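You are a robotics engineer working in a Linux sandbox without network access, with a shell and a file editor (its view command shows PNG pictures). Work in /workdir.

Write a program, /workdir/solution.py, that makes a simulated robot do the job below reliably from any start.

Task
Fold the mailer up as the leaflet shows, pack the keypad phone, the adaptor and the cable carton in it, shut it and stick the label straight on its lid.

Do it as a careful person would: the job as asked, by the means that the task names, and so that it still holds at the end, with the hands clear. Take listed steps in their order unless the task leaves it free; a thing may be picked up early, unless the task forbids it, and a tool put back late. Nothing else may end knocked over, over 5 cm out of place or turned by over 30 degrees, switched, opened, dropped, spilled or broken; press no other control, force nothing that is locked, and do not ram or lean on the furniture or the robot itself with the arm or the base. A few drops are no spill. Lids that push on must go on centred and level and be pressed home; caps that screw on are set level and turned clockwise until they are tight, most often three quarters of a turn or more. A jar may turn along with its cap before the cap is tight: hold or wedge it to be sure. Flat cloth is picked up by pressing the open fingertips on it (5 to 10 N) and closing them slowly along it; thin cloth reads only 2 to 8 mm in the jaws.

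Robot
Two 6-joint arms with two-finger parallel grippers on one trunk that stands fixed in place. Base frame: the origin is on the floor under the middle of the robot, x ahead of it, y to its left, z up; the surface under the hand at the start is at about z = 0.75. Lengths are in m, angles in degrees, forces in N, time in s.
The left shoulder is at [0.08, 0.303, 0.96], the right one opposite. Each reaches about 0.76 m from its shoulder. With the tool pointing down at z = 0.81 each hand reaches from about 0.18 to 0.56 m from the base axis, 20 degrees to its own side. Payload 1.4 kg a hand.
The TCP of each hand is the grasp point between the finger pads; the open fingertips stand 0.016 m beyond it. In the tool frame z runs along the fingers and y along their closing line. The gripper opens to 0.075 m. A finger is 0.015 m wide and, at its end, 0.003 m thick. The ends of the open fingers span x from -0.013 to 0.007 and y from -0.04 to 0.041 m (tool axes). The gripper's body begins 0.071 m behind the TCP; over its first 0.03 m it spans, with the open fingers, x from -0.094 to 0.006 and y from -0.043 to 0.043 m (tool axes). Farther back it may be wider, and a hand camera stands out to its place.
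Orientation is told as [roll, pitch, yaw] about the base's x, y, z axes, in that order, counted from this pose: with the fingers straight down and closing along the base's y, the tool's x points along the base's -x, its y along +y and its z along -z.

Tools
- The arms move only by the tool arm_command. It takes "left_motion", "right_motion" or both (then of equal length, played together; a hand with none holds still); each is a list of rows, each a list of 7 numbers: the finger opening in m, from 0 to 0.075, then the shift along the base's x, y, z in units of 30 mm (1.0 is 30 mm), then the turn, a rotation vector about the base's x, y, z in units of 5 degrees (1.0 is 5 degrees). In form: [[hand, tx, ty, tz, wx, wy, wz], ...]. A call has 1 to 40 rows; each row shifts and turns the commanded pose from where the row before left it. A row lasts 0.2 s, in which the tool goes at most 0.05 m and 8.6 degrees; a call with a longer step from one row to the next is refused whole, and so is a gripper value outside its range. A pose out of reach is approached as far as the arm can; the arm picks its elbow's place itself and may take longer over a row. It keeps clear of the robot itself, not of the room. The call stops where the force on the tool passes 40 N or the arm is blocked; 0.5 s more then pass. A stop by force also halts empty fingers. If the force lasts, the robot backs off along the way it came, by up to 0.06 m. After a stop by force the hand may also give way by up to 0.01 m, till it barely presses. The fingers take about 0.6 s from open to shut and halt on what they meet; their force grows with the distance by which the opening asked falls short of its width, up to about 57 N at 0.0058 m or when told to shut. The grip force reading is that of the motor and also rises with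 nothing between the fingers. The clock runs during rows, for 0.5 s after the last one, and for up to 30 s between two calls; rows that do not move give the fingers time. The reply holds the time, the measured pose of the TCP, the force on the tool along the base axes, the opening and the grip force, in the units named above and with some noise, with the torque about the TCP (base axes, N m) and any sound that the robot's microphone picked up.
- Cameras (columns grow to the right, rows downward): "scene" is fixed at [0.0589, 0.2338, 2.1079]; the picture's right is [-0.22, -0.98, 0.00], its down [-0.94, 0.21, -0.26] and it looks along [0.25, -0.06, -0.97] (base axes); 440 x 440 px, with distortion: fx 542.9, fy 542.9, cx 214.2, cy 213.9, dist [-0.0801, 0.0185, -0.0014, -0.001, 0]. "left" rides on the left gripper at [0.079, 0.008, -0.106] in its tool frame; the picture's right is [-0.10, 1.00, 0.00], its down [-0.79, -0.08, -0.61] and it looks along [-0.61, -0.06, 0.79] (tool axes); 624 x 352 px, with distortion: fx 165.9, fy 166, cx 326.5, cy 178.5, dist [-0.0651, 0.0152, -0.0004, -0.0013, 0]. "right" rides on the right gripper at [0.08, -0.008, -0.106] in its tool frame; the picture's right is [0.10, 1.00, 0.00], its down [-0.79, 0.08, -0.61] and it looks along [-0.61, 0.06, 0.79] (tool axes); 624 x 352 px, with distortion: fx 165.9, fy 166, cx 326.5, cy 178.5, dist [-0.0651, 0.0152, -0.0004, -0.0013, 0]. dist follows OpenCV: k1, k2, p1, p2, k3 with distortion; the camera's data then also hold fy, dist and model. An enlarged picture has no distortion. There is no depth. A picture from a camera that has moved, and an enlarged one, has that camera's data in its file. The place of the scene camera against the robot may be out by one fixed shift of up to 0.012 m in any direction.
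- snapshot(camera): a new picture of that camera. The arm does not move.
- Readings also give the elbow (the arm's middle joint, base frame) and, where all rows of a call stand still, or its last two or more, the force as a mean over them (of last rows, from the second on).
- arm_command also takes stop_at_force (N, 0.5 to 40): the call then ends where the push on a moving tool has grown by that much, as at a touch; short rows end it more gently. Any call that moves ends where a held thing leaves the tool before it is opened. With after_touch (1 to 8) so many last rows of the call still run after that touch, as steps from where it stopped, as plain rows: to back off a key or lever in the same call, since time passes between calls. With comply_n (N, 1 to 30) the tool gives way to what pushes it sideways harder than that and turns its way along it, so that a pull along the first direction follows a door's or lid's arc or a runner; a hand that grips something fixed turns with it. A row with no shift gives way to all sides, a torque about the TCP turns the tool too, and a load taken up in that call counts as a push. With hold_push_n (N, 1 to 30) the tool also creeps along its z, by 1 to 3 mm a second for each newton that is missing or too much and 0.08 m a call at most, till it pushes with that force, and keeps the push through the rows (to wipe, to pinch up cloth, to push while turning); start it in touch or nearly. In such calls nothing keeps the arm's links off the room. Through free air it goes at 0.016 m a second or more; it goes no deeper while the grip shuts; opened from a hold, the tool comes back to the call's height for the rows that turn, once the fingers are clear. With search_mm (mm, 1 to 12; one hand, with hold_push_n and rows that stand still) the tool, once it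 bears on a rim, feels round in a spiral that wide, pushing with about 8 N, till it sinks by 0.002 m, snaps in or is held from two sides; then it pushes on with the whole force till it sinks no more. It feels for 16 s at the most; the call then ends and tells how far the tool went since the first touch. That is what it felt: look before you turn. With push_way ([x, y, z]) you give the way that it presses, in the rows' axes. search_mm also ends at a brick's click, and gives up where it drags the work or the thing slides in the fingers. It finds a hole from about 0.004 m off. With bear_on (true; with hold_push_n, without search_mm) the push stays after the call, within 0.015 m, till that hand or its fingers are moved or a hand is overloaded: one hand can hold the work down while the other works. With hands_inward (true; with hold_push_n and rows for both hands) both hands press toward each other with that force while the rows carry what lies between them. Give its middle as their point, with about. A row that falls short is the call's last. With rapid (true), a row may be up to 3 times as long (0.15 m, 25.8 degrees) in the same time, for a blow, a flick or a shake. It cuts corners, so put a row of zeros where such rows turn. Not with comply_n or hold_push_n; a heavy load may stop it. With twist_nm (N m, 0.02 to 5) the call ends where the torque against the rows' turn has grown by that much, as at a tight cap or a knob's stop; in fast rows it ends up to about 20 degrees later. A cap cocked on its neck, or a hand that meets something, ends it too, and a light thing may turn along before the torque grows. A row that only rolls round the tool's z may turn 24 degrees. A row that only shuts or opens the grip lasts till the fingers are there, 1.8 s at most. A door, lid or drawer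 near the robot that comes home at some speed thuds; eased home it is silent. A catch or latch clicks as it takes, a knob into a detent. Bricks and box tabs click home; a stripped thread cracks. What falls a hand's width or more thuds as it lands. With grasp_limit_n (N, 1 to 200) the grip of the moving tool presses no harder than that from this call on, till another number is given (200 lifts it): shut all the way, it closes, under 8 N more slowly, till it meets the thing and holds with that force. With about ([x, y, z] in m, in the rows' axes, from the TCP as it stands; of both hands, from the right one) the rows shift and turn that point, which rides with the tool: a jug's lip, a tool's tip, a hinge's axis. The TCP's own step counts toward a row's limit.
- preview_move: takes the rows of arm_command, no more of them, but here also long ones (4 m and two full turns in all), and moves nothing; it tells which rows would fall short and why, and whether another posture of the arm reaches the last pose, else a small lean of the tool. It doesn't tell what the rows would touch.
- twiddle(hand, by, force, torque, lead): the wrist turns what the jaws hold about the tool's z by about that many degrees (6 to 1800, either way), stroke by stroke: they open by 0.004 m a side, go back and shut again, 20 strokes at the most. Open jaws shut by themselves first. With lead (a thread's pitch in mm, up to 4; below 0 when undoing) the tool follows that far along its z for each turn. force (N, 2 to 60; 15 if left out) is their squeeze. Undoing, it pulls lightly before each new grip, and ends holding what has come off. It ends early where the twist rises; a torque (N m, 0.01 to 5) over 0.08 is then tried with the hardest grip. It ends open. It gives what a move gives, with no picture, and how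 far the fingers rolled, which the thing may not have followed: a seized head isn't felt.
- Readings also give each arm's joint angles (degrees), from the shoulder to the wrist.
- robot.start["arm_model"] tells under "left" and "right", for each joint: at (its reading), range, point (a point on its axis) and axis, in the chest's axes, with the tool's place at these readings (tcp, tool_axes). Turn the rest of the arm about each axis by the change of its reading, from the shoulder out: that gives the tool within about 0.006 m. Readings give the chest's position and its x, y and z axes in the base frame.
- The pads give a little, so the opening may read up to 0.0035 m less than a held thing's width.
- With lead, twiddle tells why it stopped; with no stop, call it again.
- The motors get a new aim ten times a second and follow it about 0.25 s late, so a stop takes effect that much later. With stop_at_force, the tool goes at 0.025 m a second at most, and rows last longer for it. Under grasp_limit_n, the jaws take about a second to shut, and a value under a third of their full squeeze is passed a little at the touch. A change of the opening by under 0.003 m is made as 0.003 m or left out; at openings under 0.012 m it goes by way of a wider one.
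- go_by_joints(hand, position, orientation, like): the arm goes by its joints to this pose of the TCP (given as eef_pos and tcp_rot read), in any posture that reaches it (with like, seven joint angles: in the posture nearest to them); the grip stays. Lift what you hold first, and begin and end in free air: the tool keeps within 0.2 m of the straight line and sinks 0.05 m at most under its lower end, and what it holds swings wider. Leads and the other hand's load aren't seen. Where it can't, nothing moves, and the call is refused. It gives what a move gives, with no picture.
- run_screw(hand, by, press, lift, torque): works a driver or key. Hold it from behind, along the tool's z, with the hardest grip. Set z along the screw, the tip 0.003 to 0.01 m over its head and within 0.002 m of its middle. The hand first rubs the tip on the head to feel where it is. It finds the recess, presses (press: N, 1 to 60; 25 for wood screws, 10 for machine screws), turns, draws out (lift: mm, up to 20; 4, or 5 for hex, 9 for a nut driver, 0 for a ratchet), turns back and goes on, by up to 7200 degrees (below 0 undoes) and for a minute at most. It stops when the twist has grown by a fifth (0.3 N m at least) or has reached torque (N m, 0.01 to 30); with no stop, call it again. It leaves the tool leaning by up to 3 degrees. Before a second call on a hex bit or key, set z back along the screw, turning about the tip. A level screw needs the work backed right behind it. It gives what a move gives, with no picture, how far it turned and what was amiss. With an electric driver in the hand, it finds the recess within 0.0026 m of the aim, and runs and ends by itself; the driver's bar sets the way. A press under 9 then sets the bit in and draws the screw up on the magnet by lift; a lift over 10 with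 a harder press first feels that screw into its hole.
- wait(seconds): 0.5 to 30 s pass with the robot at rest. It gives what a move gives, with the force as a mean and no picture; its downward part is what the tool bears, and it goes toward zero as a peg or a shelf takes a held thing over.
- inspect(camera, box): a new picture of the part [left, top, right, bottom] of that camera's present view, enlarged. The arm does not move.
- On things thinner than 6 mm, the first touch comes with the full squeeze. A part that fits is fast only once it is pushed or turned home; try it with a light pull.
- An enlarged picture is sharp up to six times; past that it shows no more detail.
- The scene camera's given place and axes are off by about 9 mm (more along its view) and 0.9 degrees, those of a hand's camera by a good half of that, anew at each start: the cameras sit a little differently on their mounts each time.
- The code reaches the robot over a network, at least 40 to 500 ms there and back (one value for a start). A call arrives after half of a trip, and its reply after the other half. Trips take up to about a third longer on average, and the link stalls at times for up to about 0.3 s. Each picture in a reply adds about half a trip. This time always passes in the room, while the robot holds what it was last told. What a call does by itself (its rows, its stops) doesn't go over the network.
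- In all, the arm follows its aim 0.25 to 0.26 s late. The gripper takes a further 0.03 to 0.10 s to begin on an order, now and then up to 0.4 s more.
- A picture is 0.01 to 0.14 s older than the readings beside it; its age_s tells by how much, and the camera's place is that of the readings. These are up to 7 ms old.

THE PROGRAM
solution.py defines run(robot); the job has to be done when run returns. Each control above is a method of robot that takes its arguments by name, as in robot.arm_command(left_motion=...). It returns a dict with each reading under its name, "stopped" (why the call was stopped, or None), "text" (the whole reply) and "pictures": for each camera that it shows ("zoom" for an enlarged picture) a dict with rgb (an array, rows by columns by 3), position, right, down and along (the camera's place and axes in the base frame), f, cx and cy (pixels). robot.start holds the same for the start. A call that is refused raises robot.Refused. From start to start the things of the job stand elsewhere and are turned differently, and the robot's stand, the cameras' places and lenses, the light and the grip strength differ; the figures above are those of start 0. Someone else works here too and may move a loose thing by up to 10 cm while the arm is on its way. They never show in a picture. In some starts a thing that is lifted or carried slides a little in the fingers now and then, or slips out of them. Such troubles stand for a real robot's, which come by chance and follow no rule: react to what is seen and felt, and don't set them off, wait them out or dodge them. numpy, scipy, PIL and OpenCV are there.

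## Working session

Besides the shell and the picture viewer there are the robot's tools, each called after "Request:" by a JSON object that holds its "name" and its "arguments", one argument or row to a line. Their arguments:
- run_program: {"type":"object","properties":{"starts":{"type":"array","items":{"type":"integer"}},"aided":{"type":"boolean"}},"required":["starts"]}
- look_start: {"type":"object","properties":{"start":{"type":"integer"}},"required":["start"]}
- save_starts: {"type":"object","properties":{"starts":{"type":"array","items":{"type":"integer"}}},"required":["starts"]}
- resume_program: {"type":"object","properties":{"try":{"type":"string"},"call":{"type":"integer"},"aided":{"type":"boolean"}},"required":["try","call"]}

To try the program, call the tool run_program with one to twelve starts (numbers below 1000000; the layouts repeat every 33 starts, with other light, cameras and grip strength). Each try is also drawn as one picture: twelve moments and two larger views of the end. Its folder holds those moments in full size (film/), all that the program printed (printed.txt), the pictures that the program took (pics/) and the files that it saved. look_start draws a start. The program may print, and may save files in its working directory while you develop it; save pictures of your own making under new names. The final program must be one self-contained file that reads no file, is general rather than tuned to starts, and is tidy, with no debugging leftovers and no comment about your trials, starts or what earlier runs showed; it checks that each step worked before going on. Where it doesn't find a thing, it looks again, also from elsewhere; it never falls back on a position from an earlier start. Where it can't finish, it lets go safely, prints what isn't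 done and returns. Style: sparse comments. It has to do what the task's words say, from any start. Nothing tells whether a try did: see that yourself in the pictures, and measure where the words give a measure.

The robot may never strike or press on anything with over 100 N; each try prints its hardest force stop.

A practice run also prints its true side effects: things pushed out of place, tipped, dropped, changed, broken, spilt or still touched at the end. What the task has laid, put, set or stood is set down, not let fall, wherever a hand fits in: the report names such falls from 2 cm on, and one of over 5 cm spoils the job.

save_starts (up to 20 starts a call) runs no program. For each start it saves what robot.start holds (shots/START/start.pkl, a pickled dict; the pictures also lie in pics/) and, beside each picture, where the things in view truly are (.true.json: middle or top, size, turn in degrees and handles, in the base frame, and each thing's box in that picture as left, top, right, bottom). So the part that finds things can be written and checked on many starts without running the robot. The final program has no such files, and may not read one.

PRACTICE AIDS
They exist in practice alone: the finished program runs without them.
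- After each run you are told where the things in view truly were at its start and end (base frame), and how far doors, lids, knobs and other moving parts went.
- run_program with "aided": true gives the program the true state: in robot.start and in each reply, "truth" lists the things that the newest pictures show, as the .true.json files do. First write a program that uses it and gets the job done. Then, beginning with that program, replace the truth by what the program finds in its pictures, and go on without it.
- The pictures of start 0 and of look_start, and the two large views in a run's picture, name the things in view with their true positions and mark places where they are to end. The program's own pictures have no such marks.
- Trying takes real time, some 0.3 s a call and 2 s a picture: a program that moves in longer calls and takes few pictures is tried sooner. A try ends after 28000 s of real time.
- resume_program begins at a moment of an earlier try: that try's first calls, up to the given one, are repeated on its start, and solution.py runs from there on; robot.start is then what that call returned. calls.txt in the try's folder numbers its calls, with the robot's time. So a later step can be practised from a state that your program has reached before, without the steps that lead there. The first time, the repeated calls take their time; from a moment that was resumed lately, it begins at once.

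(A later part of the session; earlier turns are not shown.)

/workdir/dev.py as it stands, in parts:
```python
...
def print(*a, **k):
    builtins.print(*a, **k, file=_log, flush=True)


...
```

View /workdir/runs/099_start1008/film.png

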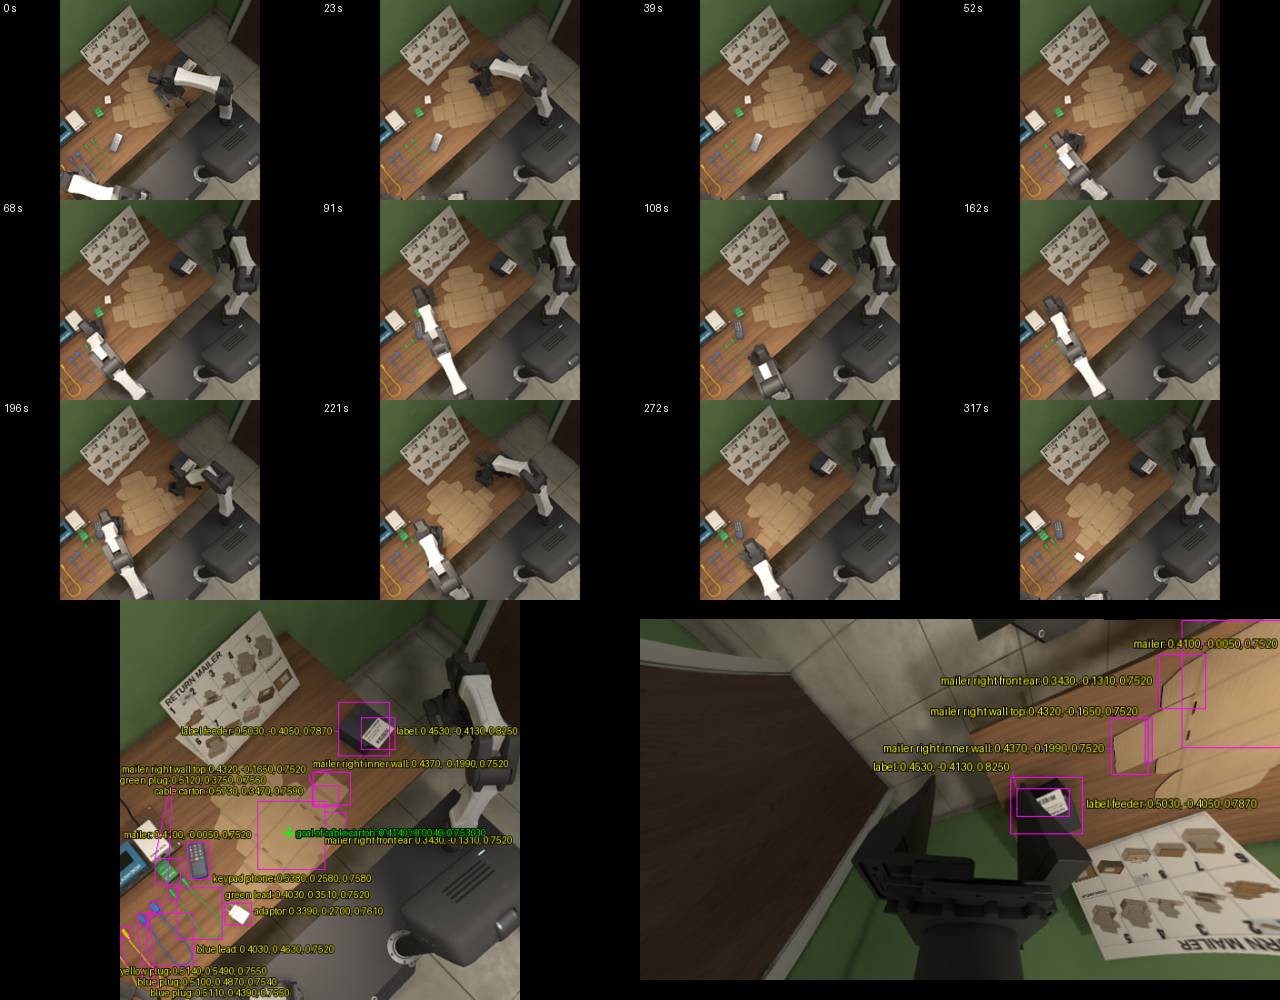

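View /workdir/runs/099_start1011/film.png

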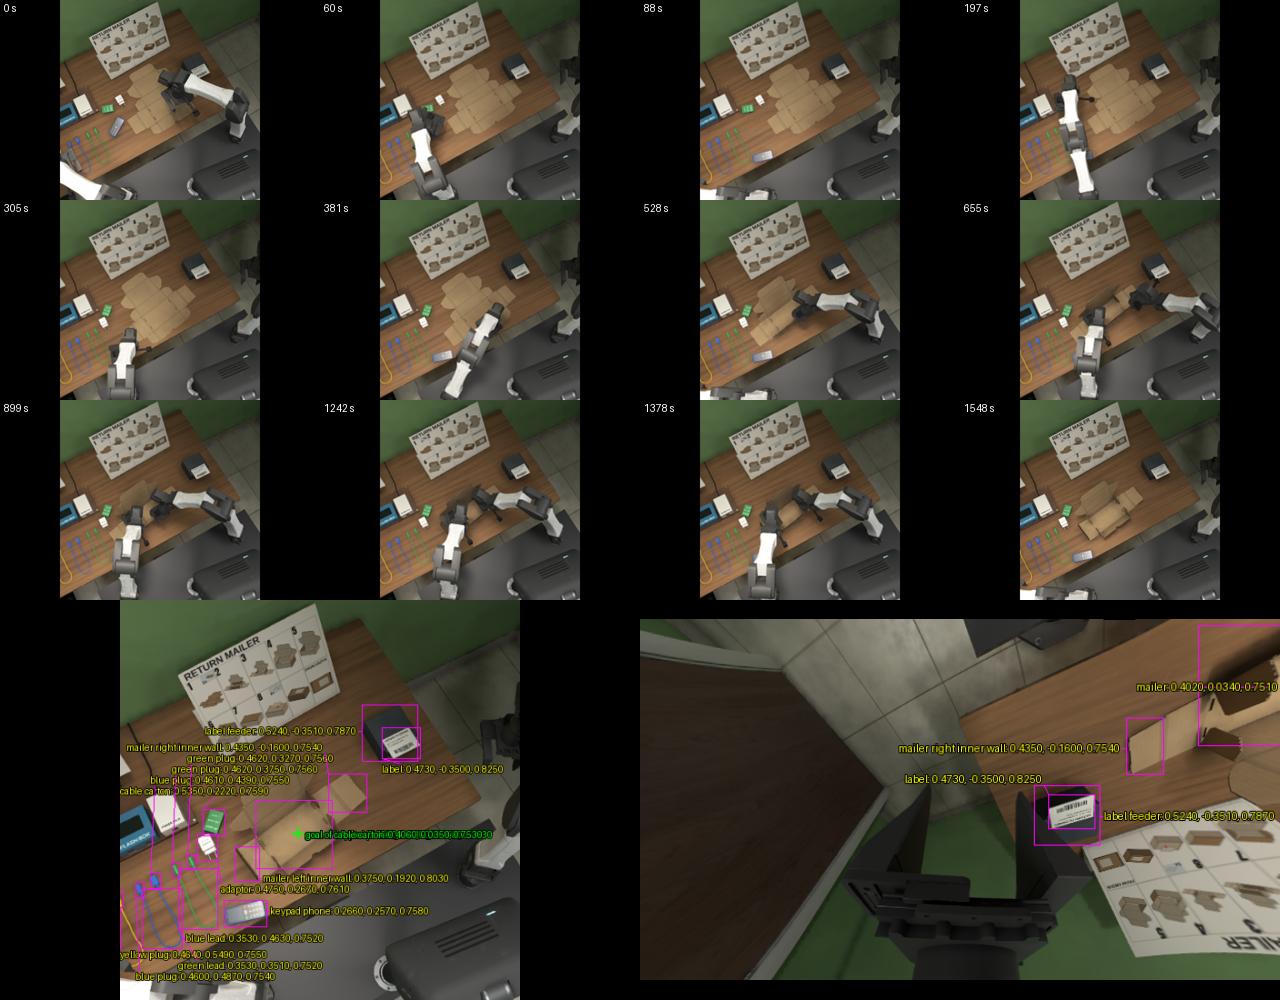

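```bash
cd /workdir && ls runs/099_start1008/pics/*.png | tail -12; cat tools/mont.py | head -30; sed -n 1,70p src/c_eyes.py
```

```text
runs/099_start1008/pics/146_zoom.png
runs/099_start1008/pics/147_zoom.png
runs/099_start1008/pics/148_zoom.png
runs/099_start1008/pics/159_left.png
runs/099_start1008/pics/179_zoom.png
runs/099_start1008/pics/180_zoom.png
runs/099_start1008/pics/181_zoom.png
runs/099_start1008/pics/183_left.png
runs/099_start1008/pics/186_left.png
runs/099_start1008/pics/188_zoom.png
runs/099_start1008/pics/189_zoom.png
runs/099_start1008/pics/190_zoom.png
import sys,cv2,glob,numpy as np
# mont.py run pattern cols size [i0 i1]
run=sorted(glob.glob('/workdir/runs/*'))[-1] if sys.argv[1]=='-' else '/workdir/runs/'+sys.argv[1] if '_' in sys.argv[1] else glob.glob('/workdir/runs/%03d_*'%int(sys.argv[1]))[0]
fs=sorted(f for p in sys.argv[2].split(',') for f in glob.glob(run+('/pics/*%s*.png'%p if not p.startswith('/') else p)))
cols=int(sys.argv[3]); W=int(sys.argv[4])
if len(sys.argv)>5: fs=fs[int(sys.argv[5]):int(sys.argv[6])]
ims=[]
for f in fs:
    im=cv2.imread(f); h,w=im.shape[:2]
    im=cv2.resize(im,(W,int(W*h/w)),interpolation=cv2.INTER_AREA if W<w else cv2.INTER_CUBIC)
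    cv2.putText(im,f.split('/')[-1][:-4],(4,14),0,0.5,(0,255,255),1); ims.append(im)
rows=[]
for i in range(0,len(ims),cols):
    a=ims[i:i+cols]; H=max(x.shape[0] for x in a)
    a=[np.pad(x,((0,H-x.shape[0]),(0,0),(0,0))) for x in a]
    a+=[np.zeros((H,W,3),np.uint8)]*(cols-len(a)); rows.append(np.hstack(a))
cv2.imwrite('/workdir/view/a.png',np.vstack(rows)); print(run,len(fs))


def about(view_pivot, pivot, axes):
    """The shifts and turns about one pivot that unit moves along and about these axes make at another."""
    return np.block([[axes, np.cross(axes.T, view_pivot - pivot).T], [np.zeros((3, 3)), axes]])


class Eyes:
    """The three cameras, with what has been learnt of their errors and those of the arms."""

    SCENE_SPREAD = vec(0.008, 0.008, 0.012, 0.015, 0.015, 0.015)
    FINGER_TIPS = np.array([(0.006, -0.039, TIP), (0.006, 0.039, TIP)])

    def __init__(self, rig):
        self.rig = rig
        self.scene_error = np.zeros(6)
        self.scene = View(rig.robot.start["pictures"]["scene"])
        self.tones = {camera: View(picture).tone() for camera, picture in rig.robot.start["pictures"].items()}

    def take(self, camera, box=None):
        """A picture as the robot gives it, with the state of the arm that carries the camera."""
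        if box is None:
            picture = self.rig.robot.snapshot(camera=camera)["pictures"][camera]
        else:
            picture = self.rig.robot.inspect(camera=camera, box=[int(b) for b in box])["pictures"]["zoom"]
        view, arm = View(picture, self.tones[camera]), self.rig.arm.get(camera)
        return camera, view, arm and arm.reading, arm and arm.error_terms(arm.q)

    def placed(self, shot):
        camera, view, tool, terms = shot
        if camera == "scene":
            return view.moved(self.scene_error, view.o)
        errors = self.rig.arm[camera].errors
        mount = np.r_[tool.R @ errors[-6:-3], tool.R @ errors[-3:]]
        return view.moved(mount, view.o).moved(terms @ errors[:-6], tool.p)

    def look(self, camera, box=None):
        return self.placed(self.take(camera, box))

    def scene_box(self, centre, radius):
        view = self.scene.moved(self.scene_error, self.scene.o)
        half = min(radius * view.f[0] / ((centre - view.o) @ view.R[:, 2]), view.size.min() / 2 - 1)
        middle = np.clip(view.project(centre), half, view.size - 1 - half)
        return [*(middle - half), *(middle + half)]

    def overview(self, centre, radius):
        return self.look("scene", self.scene_box(centre, radius))

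    def finger_tips(self, shots):
        """The pixels of the two open fingertips: the peaks of what stays dark in all these pictures."""
        _, view, tool, _ = shots[0]
        light, found = np.max([shot[1].rgb[..., 0] for shot in shots], 0).astype(float), []
        expected = view.project(tool.p + self.FINGER_TIPS @ tool.R.T)
        mm = np.linalg.norm(expected[0] - expected[1]) / 78
        for x, y in expected:
            left, top = int(x - 14 * mm), int(y - 14 * mm)
            patch = cv2.GaussianBlur(light[top:int(y + 22 * mm), left:int(x + 14 * mm)], (0, 0), 0.8)
            dark = patch < 0.55 * np.median(patch[:int(6 * mm)])
            count, labels, stats, _ = cv2.connectedComponentsWithStats(dark.astype(np.uint8))
            if count < 2:
                return None
            ys, xs = np.nonzero(labels == 1 + stats[1:, cv2.CC_STAT_AREA].argmax())
            found.append((left + xs[ys < ys.min() + mm].mean(), top + ys.min() - 0.5))
        shift = np.array(found) - expected
        return np.array(found) if (abs(shift[0] - shift[1]) < (7 * mm, 2.5 * mm)).all() else None

    def calibrate(self, shots, tips, mailer):
        """Fits the errors of arms and cameras, and the blank's place, to pictures of the flat blank."""
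        n = len(Arm.MEAN)
        part = {"left": slice(0, n), "right": slice(n, 2 * n), "scene": slice(2 * n, 2 * n + 6)}
```

```bash
cd /workdir && ls runs/099_start1011/pics/*.png | xargs -n1 basename | tr '\n' ' '; echo; ls runs/099_start1011/film; awk '$4!="arm_command"{printf "%s:%s:%s ", $1,$2,$4}' runs/099_start1011/calls.txt; cat runs/099_start1011/pics/002_zoom.json
```

```text
000_left.png 000_right.png 000_scene.png 002_zoom.png 003_zoom.png 006_left.png 008_left.png 013_right.png 016_right.png 020_zoom.png 021_zoom.png 022_zoom.png 023_zoom.png 024_zoom.png 025_scene.png 026_zoom.png 036_left.png 055_zoom.png 064_left.png 084_zoom.png 093_left.png 112_zoom.png 123_zoom.png 133_zoom.png 134_zoom.png 144_left.png 162_zoom.png 163_zoom.png 164_zoom.png 167_left.png 169_left.png 170_zoom.png 172_left.png 174_left.png 176_left.png 177_zoom.png 179_left.png 181_left.png 182_zoom.png 184_left.png 189_right.png 191_right.png 192_zoom.png 194_right.png 196_right.png 198_right.png 199_zoom.png 201_right.png 203_right.png 204_zoom.png 207_right.png 210_zoom.png 222_zoom.png 253_zoom.png 271_zoom.png 292_zoom.png 305_zoom.png 333_zoom.png 338_zoom.png 346_zoom.png 348_zoom.png 350_zoom.png 352_zoom.png 360_zoom.png 385_zoom.png 397_zoom.png 402_zoom.png 409_zoom.png 417_zoom.png 419_zoom.png 421_zoom.png 423_zoom.png 425_zoom.png 433_zoom.png 444_zoom.png 446_zoom.png 448_zoom.png 450_zoom.png 453_zoom.png 462_zoom.png 472_zoom.png 474_zoom.png 477_zoom.png 479_zoom.png 481_zoom.png 488_zoom.png 496_zoom.png 499_zoom.png 501_zoom.png 503_zoom.png 510_zoom.png 522_zoom.png 557_zoom.png 571_zoom.png 575_zoom.png 587_zoom.png 589_zoom.png 592_zoom.png 594_zoom.png 596_zoom.png 603_zoom.png 614_zoom.png 616_zoom.png 618_zoom.png 621_zoom.png 623_zoom.png 632_zoom.png 633_zoom.png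 642_zoom.png 644_zoom.png 646_zoom.png 648_zoom.png 650_zoom.png 653_zoom.png 660_zoom.png 673_zoom.png 698_zoom.png 711_zoom.png 715_zoom.png 725_zoom.png 727_zoom.png 729_zoom.png 731_zoom.png 733_zoom.png 735_zoom.png 742_zoom.png 753_zoom.png 778_zoom.png 779_zoom.png 787_zoom.png 791_zoom.png 801_zoom.png 803_zoom.png 806_zoom.png 808_zoom.png 810_zoom.png 812_zoom.png 819_zoom.png 836_zoom.png 
00_0s.png
01_60s.png
02_88s.png
03_197s.png
04_305s.png
05_381s.png
06_528s.png
07_655s.png
08_899s.png
09_1242s.png
10_1378s.png
11_1548s.png
2:2.9:inspect 3:3.5:inspect 5:7.6:snapshot 7:10.1:snapshot 11:18.5:snapshot 13:21.0:snapshot 16:27.0:inspect 17:27.5:inspect 18:28.0:inspect 19:28.4:inspect 20:28.8:inspect 21:29.2:snapshot 22:32.2:inspect 23:32.8:preview_move 24:33.0:preview_move 25:33.1:preview_move 26:33.3:preview_move 27:33.5:preview_move 28:33.7:preview_move 31:60.8:snapshot 46:88.5:inspect 47:89.1:preview_move 48:89.3:preview_move 49:89.5:preview_move 50:89.7:preview_move 51:89.8:preview_move 54:125.7:snapshot 71:151.0:inspect 72:151.6:preview_move 73:151.8:preview_move 74:152.0:preview_move 75:152.1:preview_move 76:152.3:preview_move 79:187.2:snapshot 96:217.6:inspect 105:236.1:inspect 114:253.2:inspect 115:253.8:inspect 116:254.5:preview_move 117:254.7:preview_move 118:254.8:preview_move 119:255.0:preview_move 120:255.2:preview_move 121:255.3:preview_move 124:290.4:snapshot 141:315.8:inspect 142:316.3:inspect 143:318.7:inspect 145:322.7:snapshot 147:324.6:snapshot 148:324.9:inspect 150:326.6:snapshot 152:328.5:snapshot 154:330.7:snapshot 155:330.9:inspect 157:333.9:snapshot 159:336.0:snapshot 160:336.2:inspect 162:338.0:snapshot 166:347.4:snapshot 168:349.3:snapshot 169:349.6:inspect 171:351.3:snapshot 173:353.2:snapshot 175:355.5:snapshot 176:355.7:inspect 178:358.5:snapshot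 180:360.6:snapshot 181:360.9:inspect 183:362.7:snapshot 186:368.6:inspect 197:386.9:inspect 198:390.0:preview_move 199:390.1:preview_move 226:435.7:inspect 231:449.6:preview_move 243:468.4:inspect 245:474.3:preview_move 262:506.3:inspect 274:528.1:inspect 301:575.6:inspect 305:587.9:inspect 313:603.0:inspect 315:607.6:inspect 317:612.1:inspect 319:617.0:inspect 326:632.3:inspect 350:677.2:inspect 361:698.8:inspect 366:709.6:inspect 373:724.8:inspect 380:739.7:inspect 382:744.4:inspect 384:749.1:inspect 386:753.9:inspect 388:758.0:inspect 395:771.7:inspect 406:791.2:inspect 408:796.0:inspect 410:801.2:inspect 412:805.6:inspect 414:809.5:inspect 423:826.4:inspect 433:843.8:inspect 435:848.4:inspect 437:852.9:inspect 439:858.9:inspect 441:863.7:inspect 448:877.6:inspect 456:894.0:inspect 458:898.7:inspect 460:902.8:inspect 462:907.6:inspect 469:922.1:inspect 481:944.6:inspect 515:995.2:inspect 528:1017.7:inspect 532:1029.4:inspect 544:1050.1:inspect 546:1055.1:inspect 548:1059.6:inspect 550:1064.1:inspect 552:1068.9:inspect 559:1083.0:inspect 570:1103.8:inspect 572:1108.9:inspect 574:1114.0:inspect 576:1118.8:inspect 578:1122.7:inspect 587:1139.7:inspect 588:1142.5:inspect 597:1159.7:inspect 599:1163.7:inspect 601:1167.3:inspect 603:1171.0:inspect 605:1175.3:inspect 607:1179.6:inspect 614:1194.5:inspect 627:1218.8:inspect 651:1259.2:inspect 664:1280.7:inspect 668:1293.1:inspect 677:1308.8:inspect 679:1312.5:inspect 681:1316.0:inspect 683:1319.1:inspect 685:1322.2:inspect 687:1325.2:inspect 694:1339.3:inspect 705:1360.4:inspect 729:1400.7:inspect 730:1403.0:inspect 738:1418.5:inspect 742:1429.4:inspect 752:1445.8:inspect 754:1449.4:inspect 756:1453.2:inspect 758:1456.5:inspect 760:1460.0:inspect 762:1463.2:inspect 769:1477.7:inspect 786:1505.8:inspect {"position": [0.0817,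 0.1566, 2.1221], "right": [-0.4697, -0.8828, 0.0], "down": [-0.8379, 0.4458, -0.3151], "along": [0.2781, -0.148, -0.9491], "f": 685.3, "cx": 237.9, "cy": 193.6, "age_s": 0.097}
```

```bash
cd /workdir && python - <<'P'
import cv2,numpy as np
def mont(run,ids,cols,W,out,crop=None):
    ims=[]
    for i in ids:
        import glob
        f=glob.glob(f'runs/{run}/pics/{i:03d}_*.png')[0]
        im=cv2.imread(f)
        if crop: h,w=im.shape[:2]; im=im[int(crop[1]*h):int(crop[3]*h),int(crop[0]*w):int(crop[2]*w)]
        h,w=im.shape[:2]; im=cv2.resize(im,(W,int(W*h/w)),interpolation=cv2.INTER_CUBIC)
        im=np.clip(im.astype(float)*1.25,0,255).astype(np.uint8)
        cv2.putText(im,str(i),(4,14),0,0.5,(0,255,255),1); ims.append(im)
    rows=[]
    for i in range(0,len(ims),cols):
        a=ims[i:i+cols]; H=max(x.shape[0] for x in a)
        a=[np.pad(x,((0,H-x.shape[0]),(0,0),(0,0))) for x in a]; a+=[np.zeros((H,W,3),np.uint8)]*(cols-len(a)); rows.append(np.hstack(a))
    cv2.imwrite(out,np.vstack(rows))
mont('099_start1011',[292,305,333,338,346,352,360,385,397,402,409,425,433,444,453,462,472,481,488,496,503,510,522,557],6,300,'view/a.png',(.1,.1,.9,.9))
mont('099_start1008',[116,148,179,186],2,600,'view/b.png')
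open('tools/m2.py','w').write('''import cv2,glob,numpy as np
def mont(run,ids,cols,W,out,crop=None):
    ims=[]
    for i in ids:
        f=glob.glob(f'/workdir/runs/{run}/pics/{i:03d}_*.png')[0]
        im=cv2.imread(f)
        if crop: h,w=im.shape[:2]; im=im[int(crop[1]*h):int(crop[3]*h),int(crop[0]*w):int(crop[2]*w)]
        h,w=im.shape[:2]; im=cv2.resize(im,(W,int(W*h/w)),interpolation=cv2.INTER_CUBIC)
        im=np.clip(im.astype(float)*1.25,0,255).astype(np.uint8)
        cv2.putText(im,str(i),(4,14),0,0.5,(0,255,255),1); ims.append(im)
    rows=[]
    for i in range(0,len(ims),cols):
        a=ims[i:i+cols]; H=max(x.shape[0] for x in a)
        a=[np.pad(x,((0,H-x.shape[0]),(0,0),(0,0))) for x in a]; a+=[np.zeros((H,W,3),np.uint8)]*(cols-len(a)); rows.append(np.hstack(a))
    cv2.imwrite('/workdir/'+out,np.vstack(rows))
''')
P
```

```text
(no output)
```

View /workdir/view/a.png

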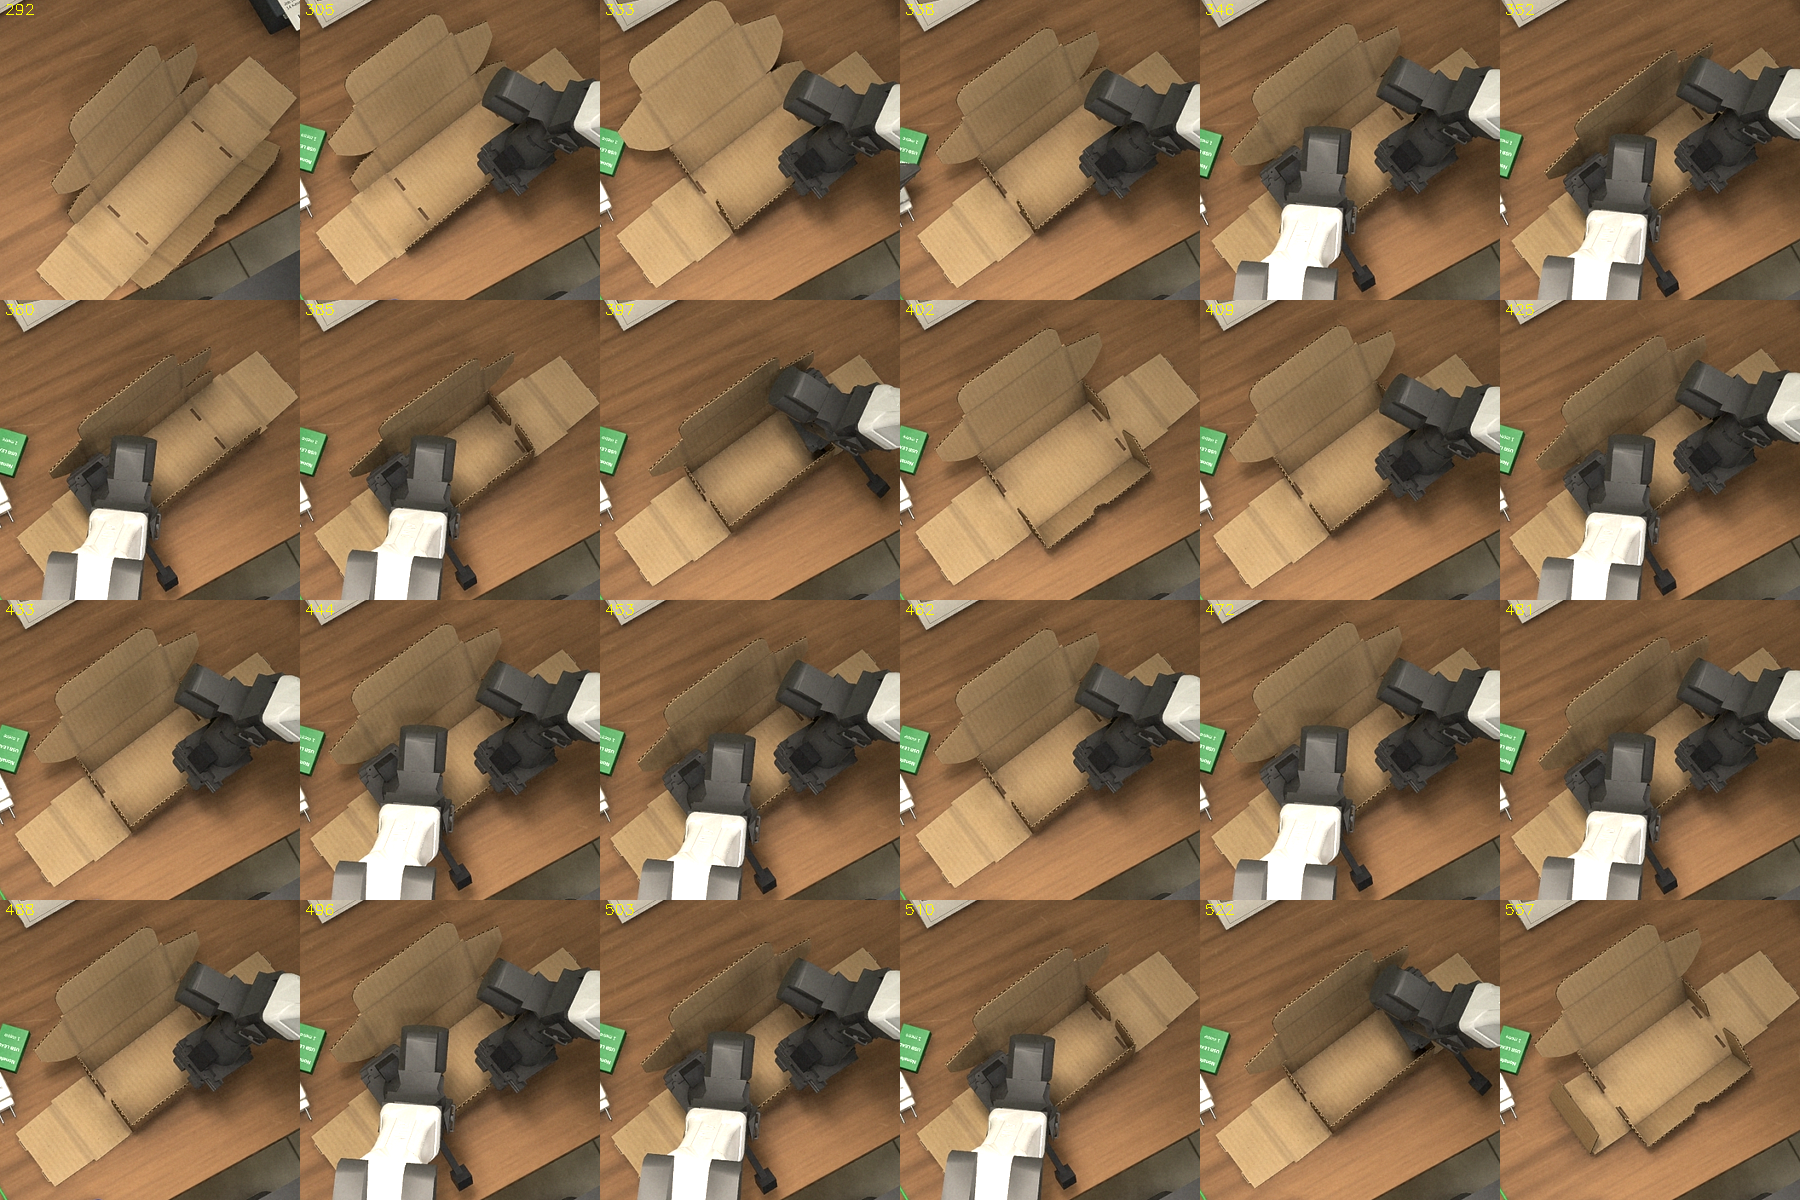

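View /workdir/view/b.png

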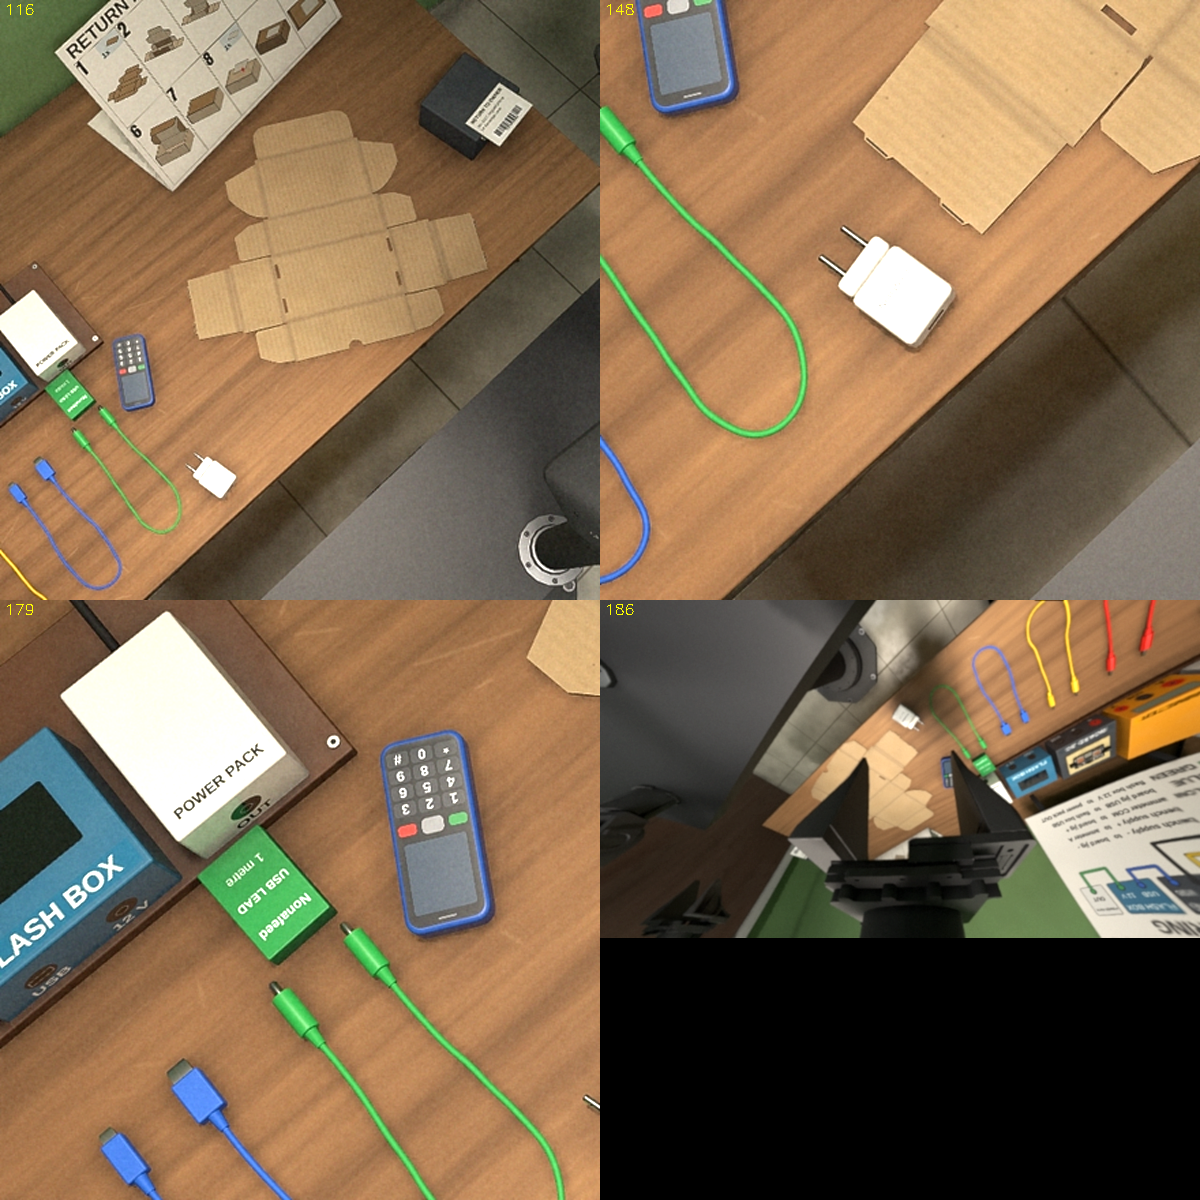

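```bash
cd /workdir && python - <<'P'
import sys; sys.path.insert(0,'tools')
from m2 import *
mont('099_start1011',[397,522,557,660,673,698,742,753,778,819,836],4,450,'view/a.png',(.1,.15,.9,.9))
a=[cv2.imread('runs/099_start1011/film/'+f) for f in ('09_1242s.png','10_1378s.png')]
print(a[0].shape)
h,w=a[0].shape[:2]
cv2.imwrite('view/b.png',np.hstack([cv2.resize(x[int(.35*h):int(.8*h),int(.15*w):int(.7*w)],None,fx=3,fy=3,interpolation=cv2.INTER_CUBIC) for x in a]))
P
sed -n '465,530p;610,655p;690,732p' runs/099_start1011/calls.txt | awk '{printf "%s:%s%s ", $1,$2,($4=="arm_command"?"":"*")}'; echo; grep -n "roll_side\|raise_side" runs/098_start132/log.txt | head -3; awk '/#### fold_left_side/,/#### fold_right_side/' runs/098_start132/log.txt | cut -c1-170
```

```text
(400, 640, 3)
465:913.6 466:915.7 467:917.6 468:921.9 469:922.1* 470:927.7 471:928.8 472:929.7 473:930.6 474:932.5 475:934.7 476:936.2 477:937.5 478:939.2 479:941.1 480:944.4 481:944.6* 482:949.2 483:950.9 484:953.5 485:955.2 486:956.8 487:958.3 488:959.8 489:961.3 490:962.5 491:963.6 492:964.9 493:966.0 494:967.0 495:968.1 496:969.0 497:969.9 498:970.8 499:972.4 500:973.5 501:974.6 502:976.2 503:977.0 504:977.9 505:978.8 506:980.3 507:981.8 508:982.6 509:984.7 510:986.6 511:987.9 512:989.8 513:991.7 514:995.0 515:995.2* 516:1002.8 517:1004.1 518:1005.0 519:1006.9 520:1009.0 521:1010.7 522:1012.5 523:1013.4 524:1014.3 525:1015.2 526:1016.1 527:1017.5 528:1017.7* 529:1023.6 530:1027.0 610:1185.8 611:1187.9 612:1189.8 613:1194.3 614:1194.5* 615:1201.4 616:1202.4 617:1203.3 618:1204.2 619:1206.1 620:1207.0 621:1209.3 622:1210.5 623:1211.8 624:1213.7 625:1215.6 626:1218.7 627:1218.8* 628:1223.6 629:1225.3 630:1228.0 631:1229.7 632:1231.3 633:1232.8 634:1234.2 635:1235.7 636:1237.0 637:1238.1 638:1239.4 639:1240.5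 640:1241.5 641:1242.7 642:1244.7 643:1246.2 644:1247.1 645:1248.8 646:1250.7 647:1252.0 648:1254.0 649:1255.9 650:1259.1 651:1259.2* 652:1266.0 653:1267.3 654:1268.2 655:1270.1 690:1330.8 691:1332.9 692:1334.8 693:1339.1 694:1339.3* 695:1344.7 696:1345.8 697:1346.7 698:1348.5 699:1350.8 700:1352.1 701:1353.4 702:1355.2 703:1357.1 704:1360.2 705:1360.4* 706:1364.9 707:1366.7 708:1369.4 709:1371.1 710:1372.6 711:1374.1 712:1375.5 713:1377.1 714:1378.4 715:1379.5 716:1380.8 717:1381.9 718:1383.0 719:1384.1 720:1386.1 721:1387.5 722:1388.4 723:1389.9 724:1391.8 725:1393.0 726:1395.1 727:1397.2 728:1400.5 729:1400.7* 730:1403.0* 731:1409.5 732:1410.8 
330:   .raise_side True
337:321 roll_side+11 L[2 100 16] F[1 -2 2] w55 m[3 1 1] 1 lbe=89 lfe=89 liw=62 low=89 lwt=98 rbe=89 rfe=89
341:324 roll_side+17 L[2 94 15] F[1 0 4] w8 g57 m[3 0 2] 1 fw=87 lbe=90 lfe=90 liw=110 low=90 lwt=70 rbe=89 rfe=89
#### fold_left_side call 328 t=543 real 1311
328 #### m[3 0 1] 1 fw=87 lbe=90 lfe=90 liw=98 low=90 lwt=82 rbe=89 rfe=89
== ckpt fold_left_side call 328
329 release+2 R[9 -89 12] F[-1 -1 -1] w2 g57 m[3 0 2] 1 fw=87 lbe=90 lfe=90 liw=98 low=90 lwt=82 rbe=89 rfe=89
330 release+3 R[9 -89 12] F[0 0 0] w26 m[3 0 2] 1 fw=87 lbe=90 lfe=90 liw=98 low=90 lwt=82 rbe=83 rfe=89
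331 let_go+3 R[-46 -91 104] F[1 2 -1] w26 m[3 0 1] 0 bw=86 fw=87 lbe=90 lfe=90 liw=98 llwg=6 low=90 lwt=82 rfe=89
   ~park r[5 0 4]
333 carry+5 L[5 154 18] F[1 -1 -1] w10 m[7 59 7] 1 t2 bw=87 fw=87 lbe=90 lfe=90 liw=98 llwg=6 low=90 lwt=82 rfe=89
334 follow+5 L[4 154 14] F[-2 0 1] w8 g57 m[4 59 6] 0 bw=87 fw=87 lbe=90 lfe=90 liw=98 llwg=6 low=90 lwt=82 rfe=89
335 follow+5 L[7 154 18] F[1 0 -2] w8 g57 m[7 59 9] 0 bw=87 fw=87 lbe=90 lfe=90 liw=98 llwg=6 low=90 lwt=82 rfe=89
336 carry+8 L[3 155 8] F[-3 0 19] w8 g57 m[5 59 2] 0 bw=87 fw=87 lbe=90 lfe=90 liw=98 llwg=6 low=90 lwt=82 rfe=89
   .measure 0.28 (0.395 0.179 -0) err [ 0 -2  2] 0 t0 {'back': 87.9, 'lid': 0.0} [87.2, 0.6, 86.8]
   track [395. 179.] -0.1 {} True
337 seen m[0 -2 2] 0 bw=87 fw=87 lbe=90 lfe=90 liw=98 llwg=6 low=90 lwt=82 rfe=89
   .carry True
338 raise_sid+6 R[-4 -249 99] F[-3 -2 1] w0 m[0 -2 2] 0 bw=87 fw=87 lbe=90 lfe=90 liw=98 llwg=6 low=90 lwt=82
339 raise_sid+7 L[0 96 12] F[1 0 -1] w8 g57 m[0 0 20] 0 t10 bw=87 fw=87 lbe=90 lfe=90 liw=98 llwg=6 low=90 lwt=82
340 raise_sid+8 R[-2 -204 40] F[-2 -1 1] w0 m[0 2 19] 0 t10 bw=87 fw=87 lbe=90 lfe=90 liw=98 low=90 lwt=82 row=3
341 raise_sid+9 L[-2 92 9] F[0 1 17] w8 g57 m[1 -3 4] 0 t2 bw=87 fw=87 lbe=90 lfe=90 liw=98 low=90 lwt=83 riw=8 row=15 rwt=9
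342 follow+5 R[-4 -186 64] F[0 -2 -1] w0 m[1 -3 4] 0 t1 bw=87 fw=87 lbe=90 lfe=90 liw=98 low=90 lwt=83 riw=10 row=27 rwt=11
343 follow+5 R[-3 -159 89] F[0 -1 -3] w0 m[1 -3 4] 0 t2 lbe=90 lfe=90 liw=98 low=90 lwt=83 rfe=89 riw=7 row=47 rwt=8
344 follow+5 R[-2 -130 104] F[1 -1 -3] w0 m[1 -3 4] 0 t1 lbe=90 lfe=90 liw=98 low=90 lwt=83 rfe=89 riw=6 row=66 rwt=7
345 follow+5 R[ 1 -100 115] F[-2 -2 0] w0 m[1 -3 4] 0 t1 lbe=90 lfe=90 liw=98 low=90 lwt=83 rfe=89 riw=6 row=84 rwt=6
   .raise_side True
346 follow+5 R[1 -83 114] F[-3 -5 -1] w0 m[1 -3 4] 0 t1 lbe=90 lfe=90 liw=98 low=90 lwt=83 rfe=90 riw=8 row=90 rwt=9
347 follow+5 R[1 -77 106] F[-2 -7 1] w20 m[1 -3 4] 0 t1 lbe=90 lfe=90 liw=98 low=90 lwt=83 rfe=90 riw=13 row=90 rwt=28
348 follow+5 R[2 -74 90] F[-3 -5 1] w48 m[1 -3 3] 0 t1 lbe=90 lfe=90 liw=98 low=90 lwt=83 rfe=90 riw=13 row=90 rwt=55
349 follow+5 R[1 -73 78] F[-1 -4 1] w68 m[1 -3 3] 0 t1 lbe=90 lfe=90 liw=98 low=90 lwt=83 rbe=90 rfe=90 riw=12 row=90 rwt=72
350 follow+5 R[2 -76 59] F[0 1 2] w69 m[1 -3 3] 0 t1 lbe=90 lfe=90 liw=98 low=90 lwt=82 rbe=89 rfe=89 riw=12 row=89 rwt=92
351 follow+5 R[2 -80 48] F[-1 0 3] w64 m[1 -3 2] 0 lbe=90 lfe=90 liw=98 low=90 lwt=82 rbe=89 rfe=89 riw=24 row=87 rwt=94
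352 follow+5 R[2 -83 43] F[1 3 2] w64 m[1 -3 2] 0 lbe=90 lfe=90 liw=98 low=90 lwt=82 rbe=89 rfe=89 riw=33 row=88 rwt=93
353 follow+5 R[1 -85 40] F[0 -1 2] w64 m[1 -3 2] 0 lbe=90 lfe=90 liw=98 low=90 lwt=82 rbe=89 rfe=89 riw=36 row=88 rwt=92
354 roll_side+11 R[2 -99 13] F[-1 2 3] w55 m[1 -3 1] 0 lbe=90 lfe=90 liw=98 low=90 lwt=82 rbe=89 rfe=89 riw=63 row=89 rwt=98
355 roll_side+17 R[0 -90 14] F[-1 -2 2] w8 g57 m[1 -1 1] 0 lbe=90 lfe=90 liw=98 low=90 lwt=83 rbe=90 rfe=90 riw=112 row=90 rwt=68
356 roll_side+20 R[-1 -90 13] F[2 0 7] w9 g9 m[1 -1 1] 0 lbe=90 lfe=90 liw=98 low=90 lwt=83 rbe=90 rfe=90 riw=111 row=90 rwt=69
  [357] >> heard: click, click
357 roll_side+21 R[-5 -91 2] F[0 0 20] w9 g10 m[1 -1 1] 0 lbe=90 lfe=90 liw=98 low=90 lwt=83 rbe=90 rfe=90 riw=98 row=90 rwt=83
358 roll_side+22 R[-3 -90 5] F[0 0 12] w8 g57 m[1 -1 1] 0 lbe=90 lfe=90 liw=98 low=90 lwt=83 rbe=90 rfe=90 riw=98 row=90 rwt=83
359 roll_side+23 R[-3 -90 5] F[1 0 11] w8 g57 m[1 -1 1] 0 lbe=90 lfe=90 liw=98 low=90 lwt=83 rbe=90 rfe=90 riw=98 row=90 rwt=83
   .roll_side True
#### fold_right_side call 359 t=591 real 1443
```

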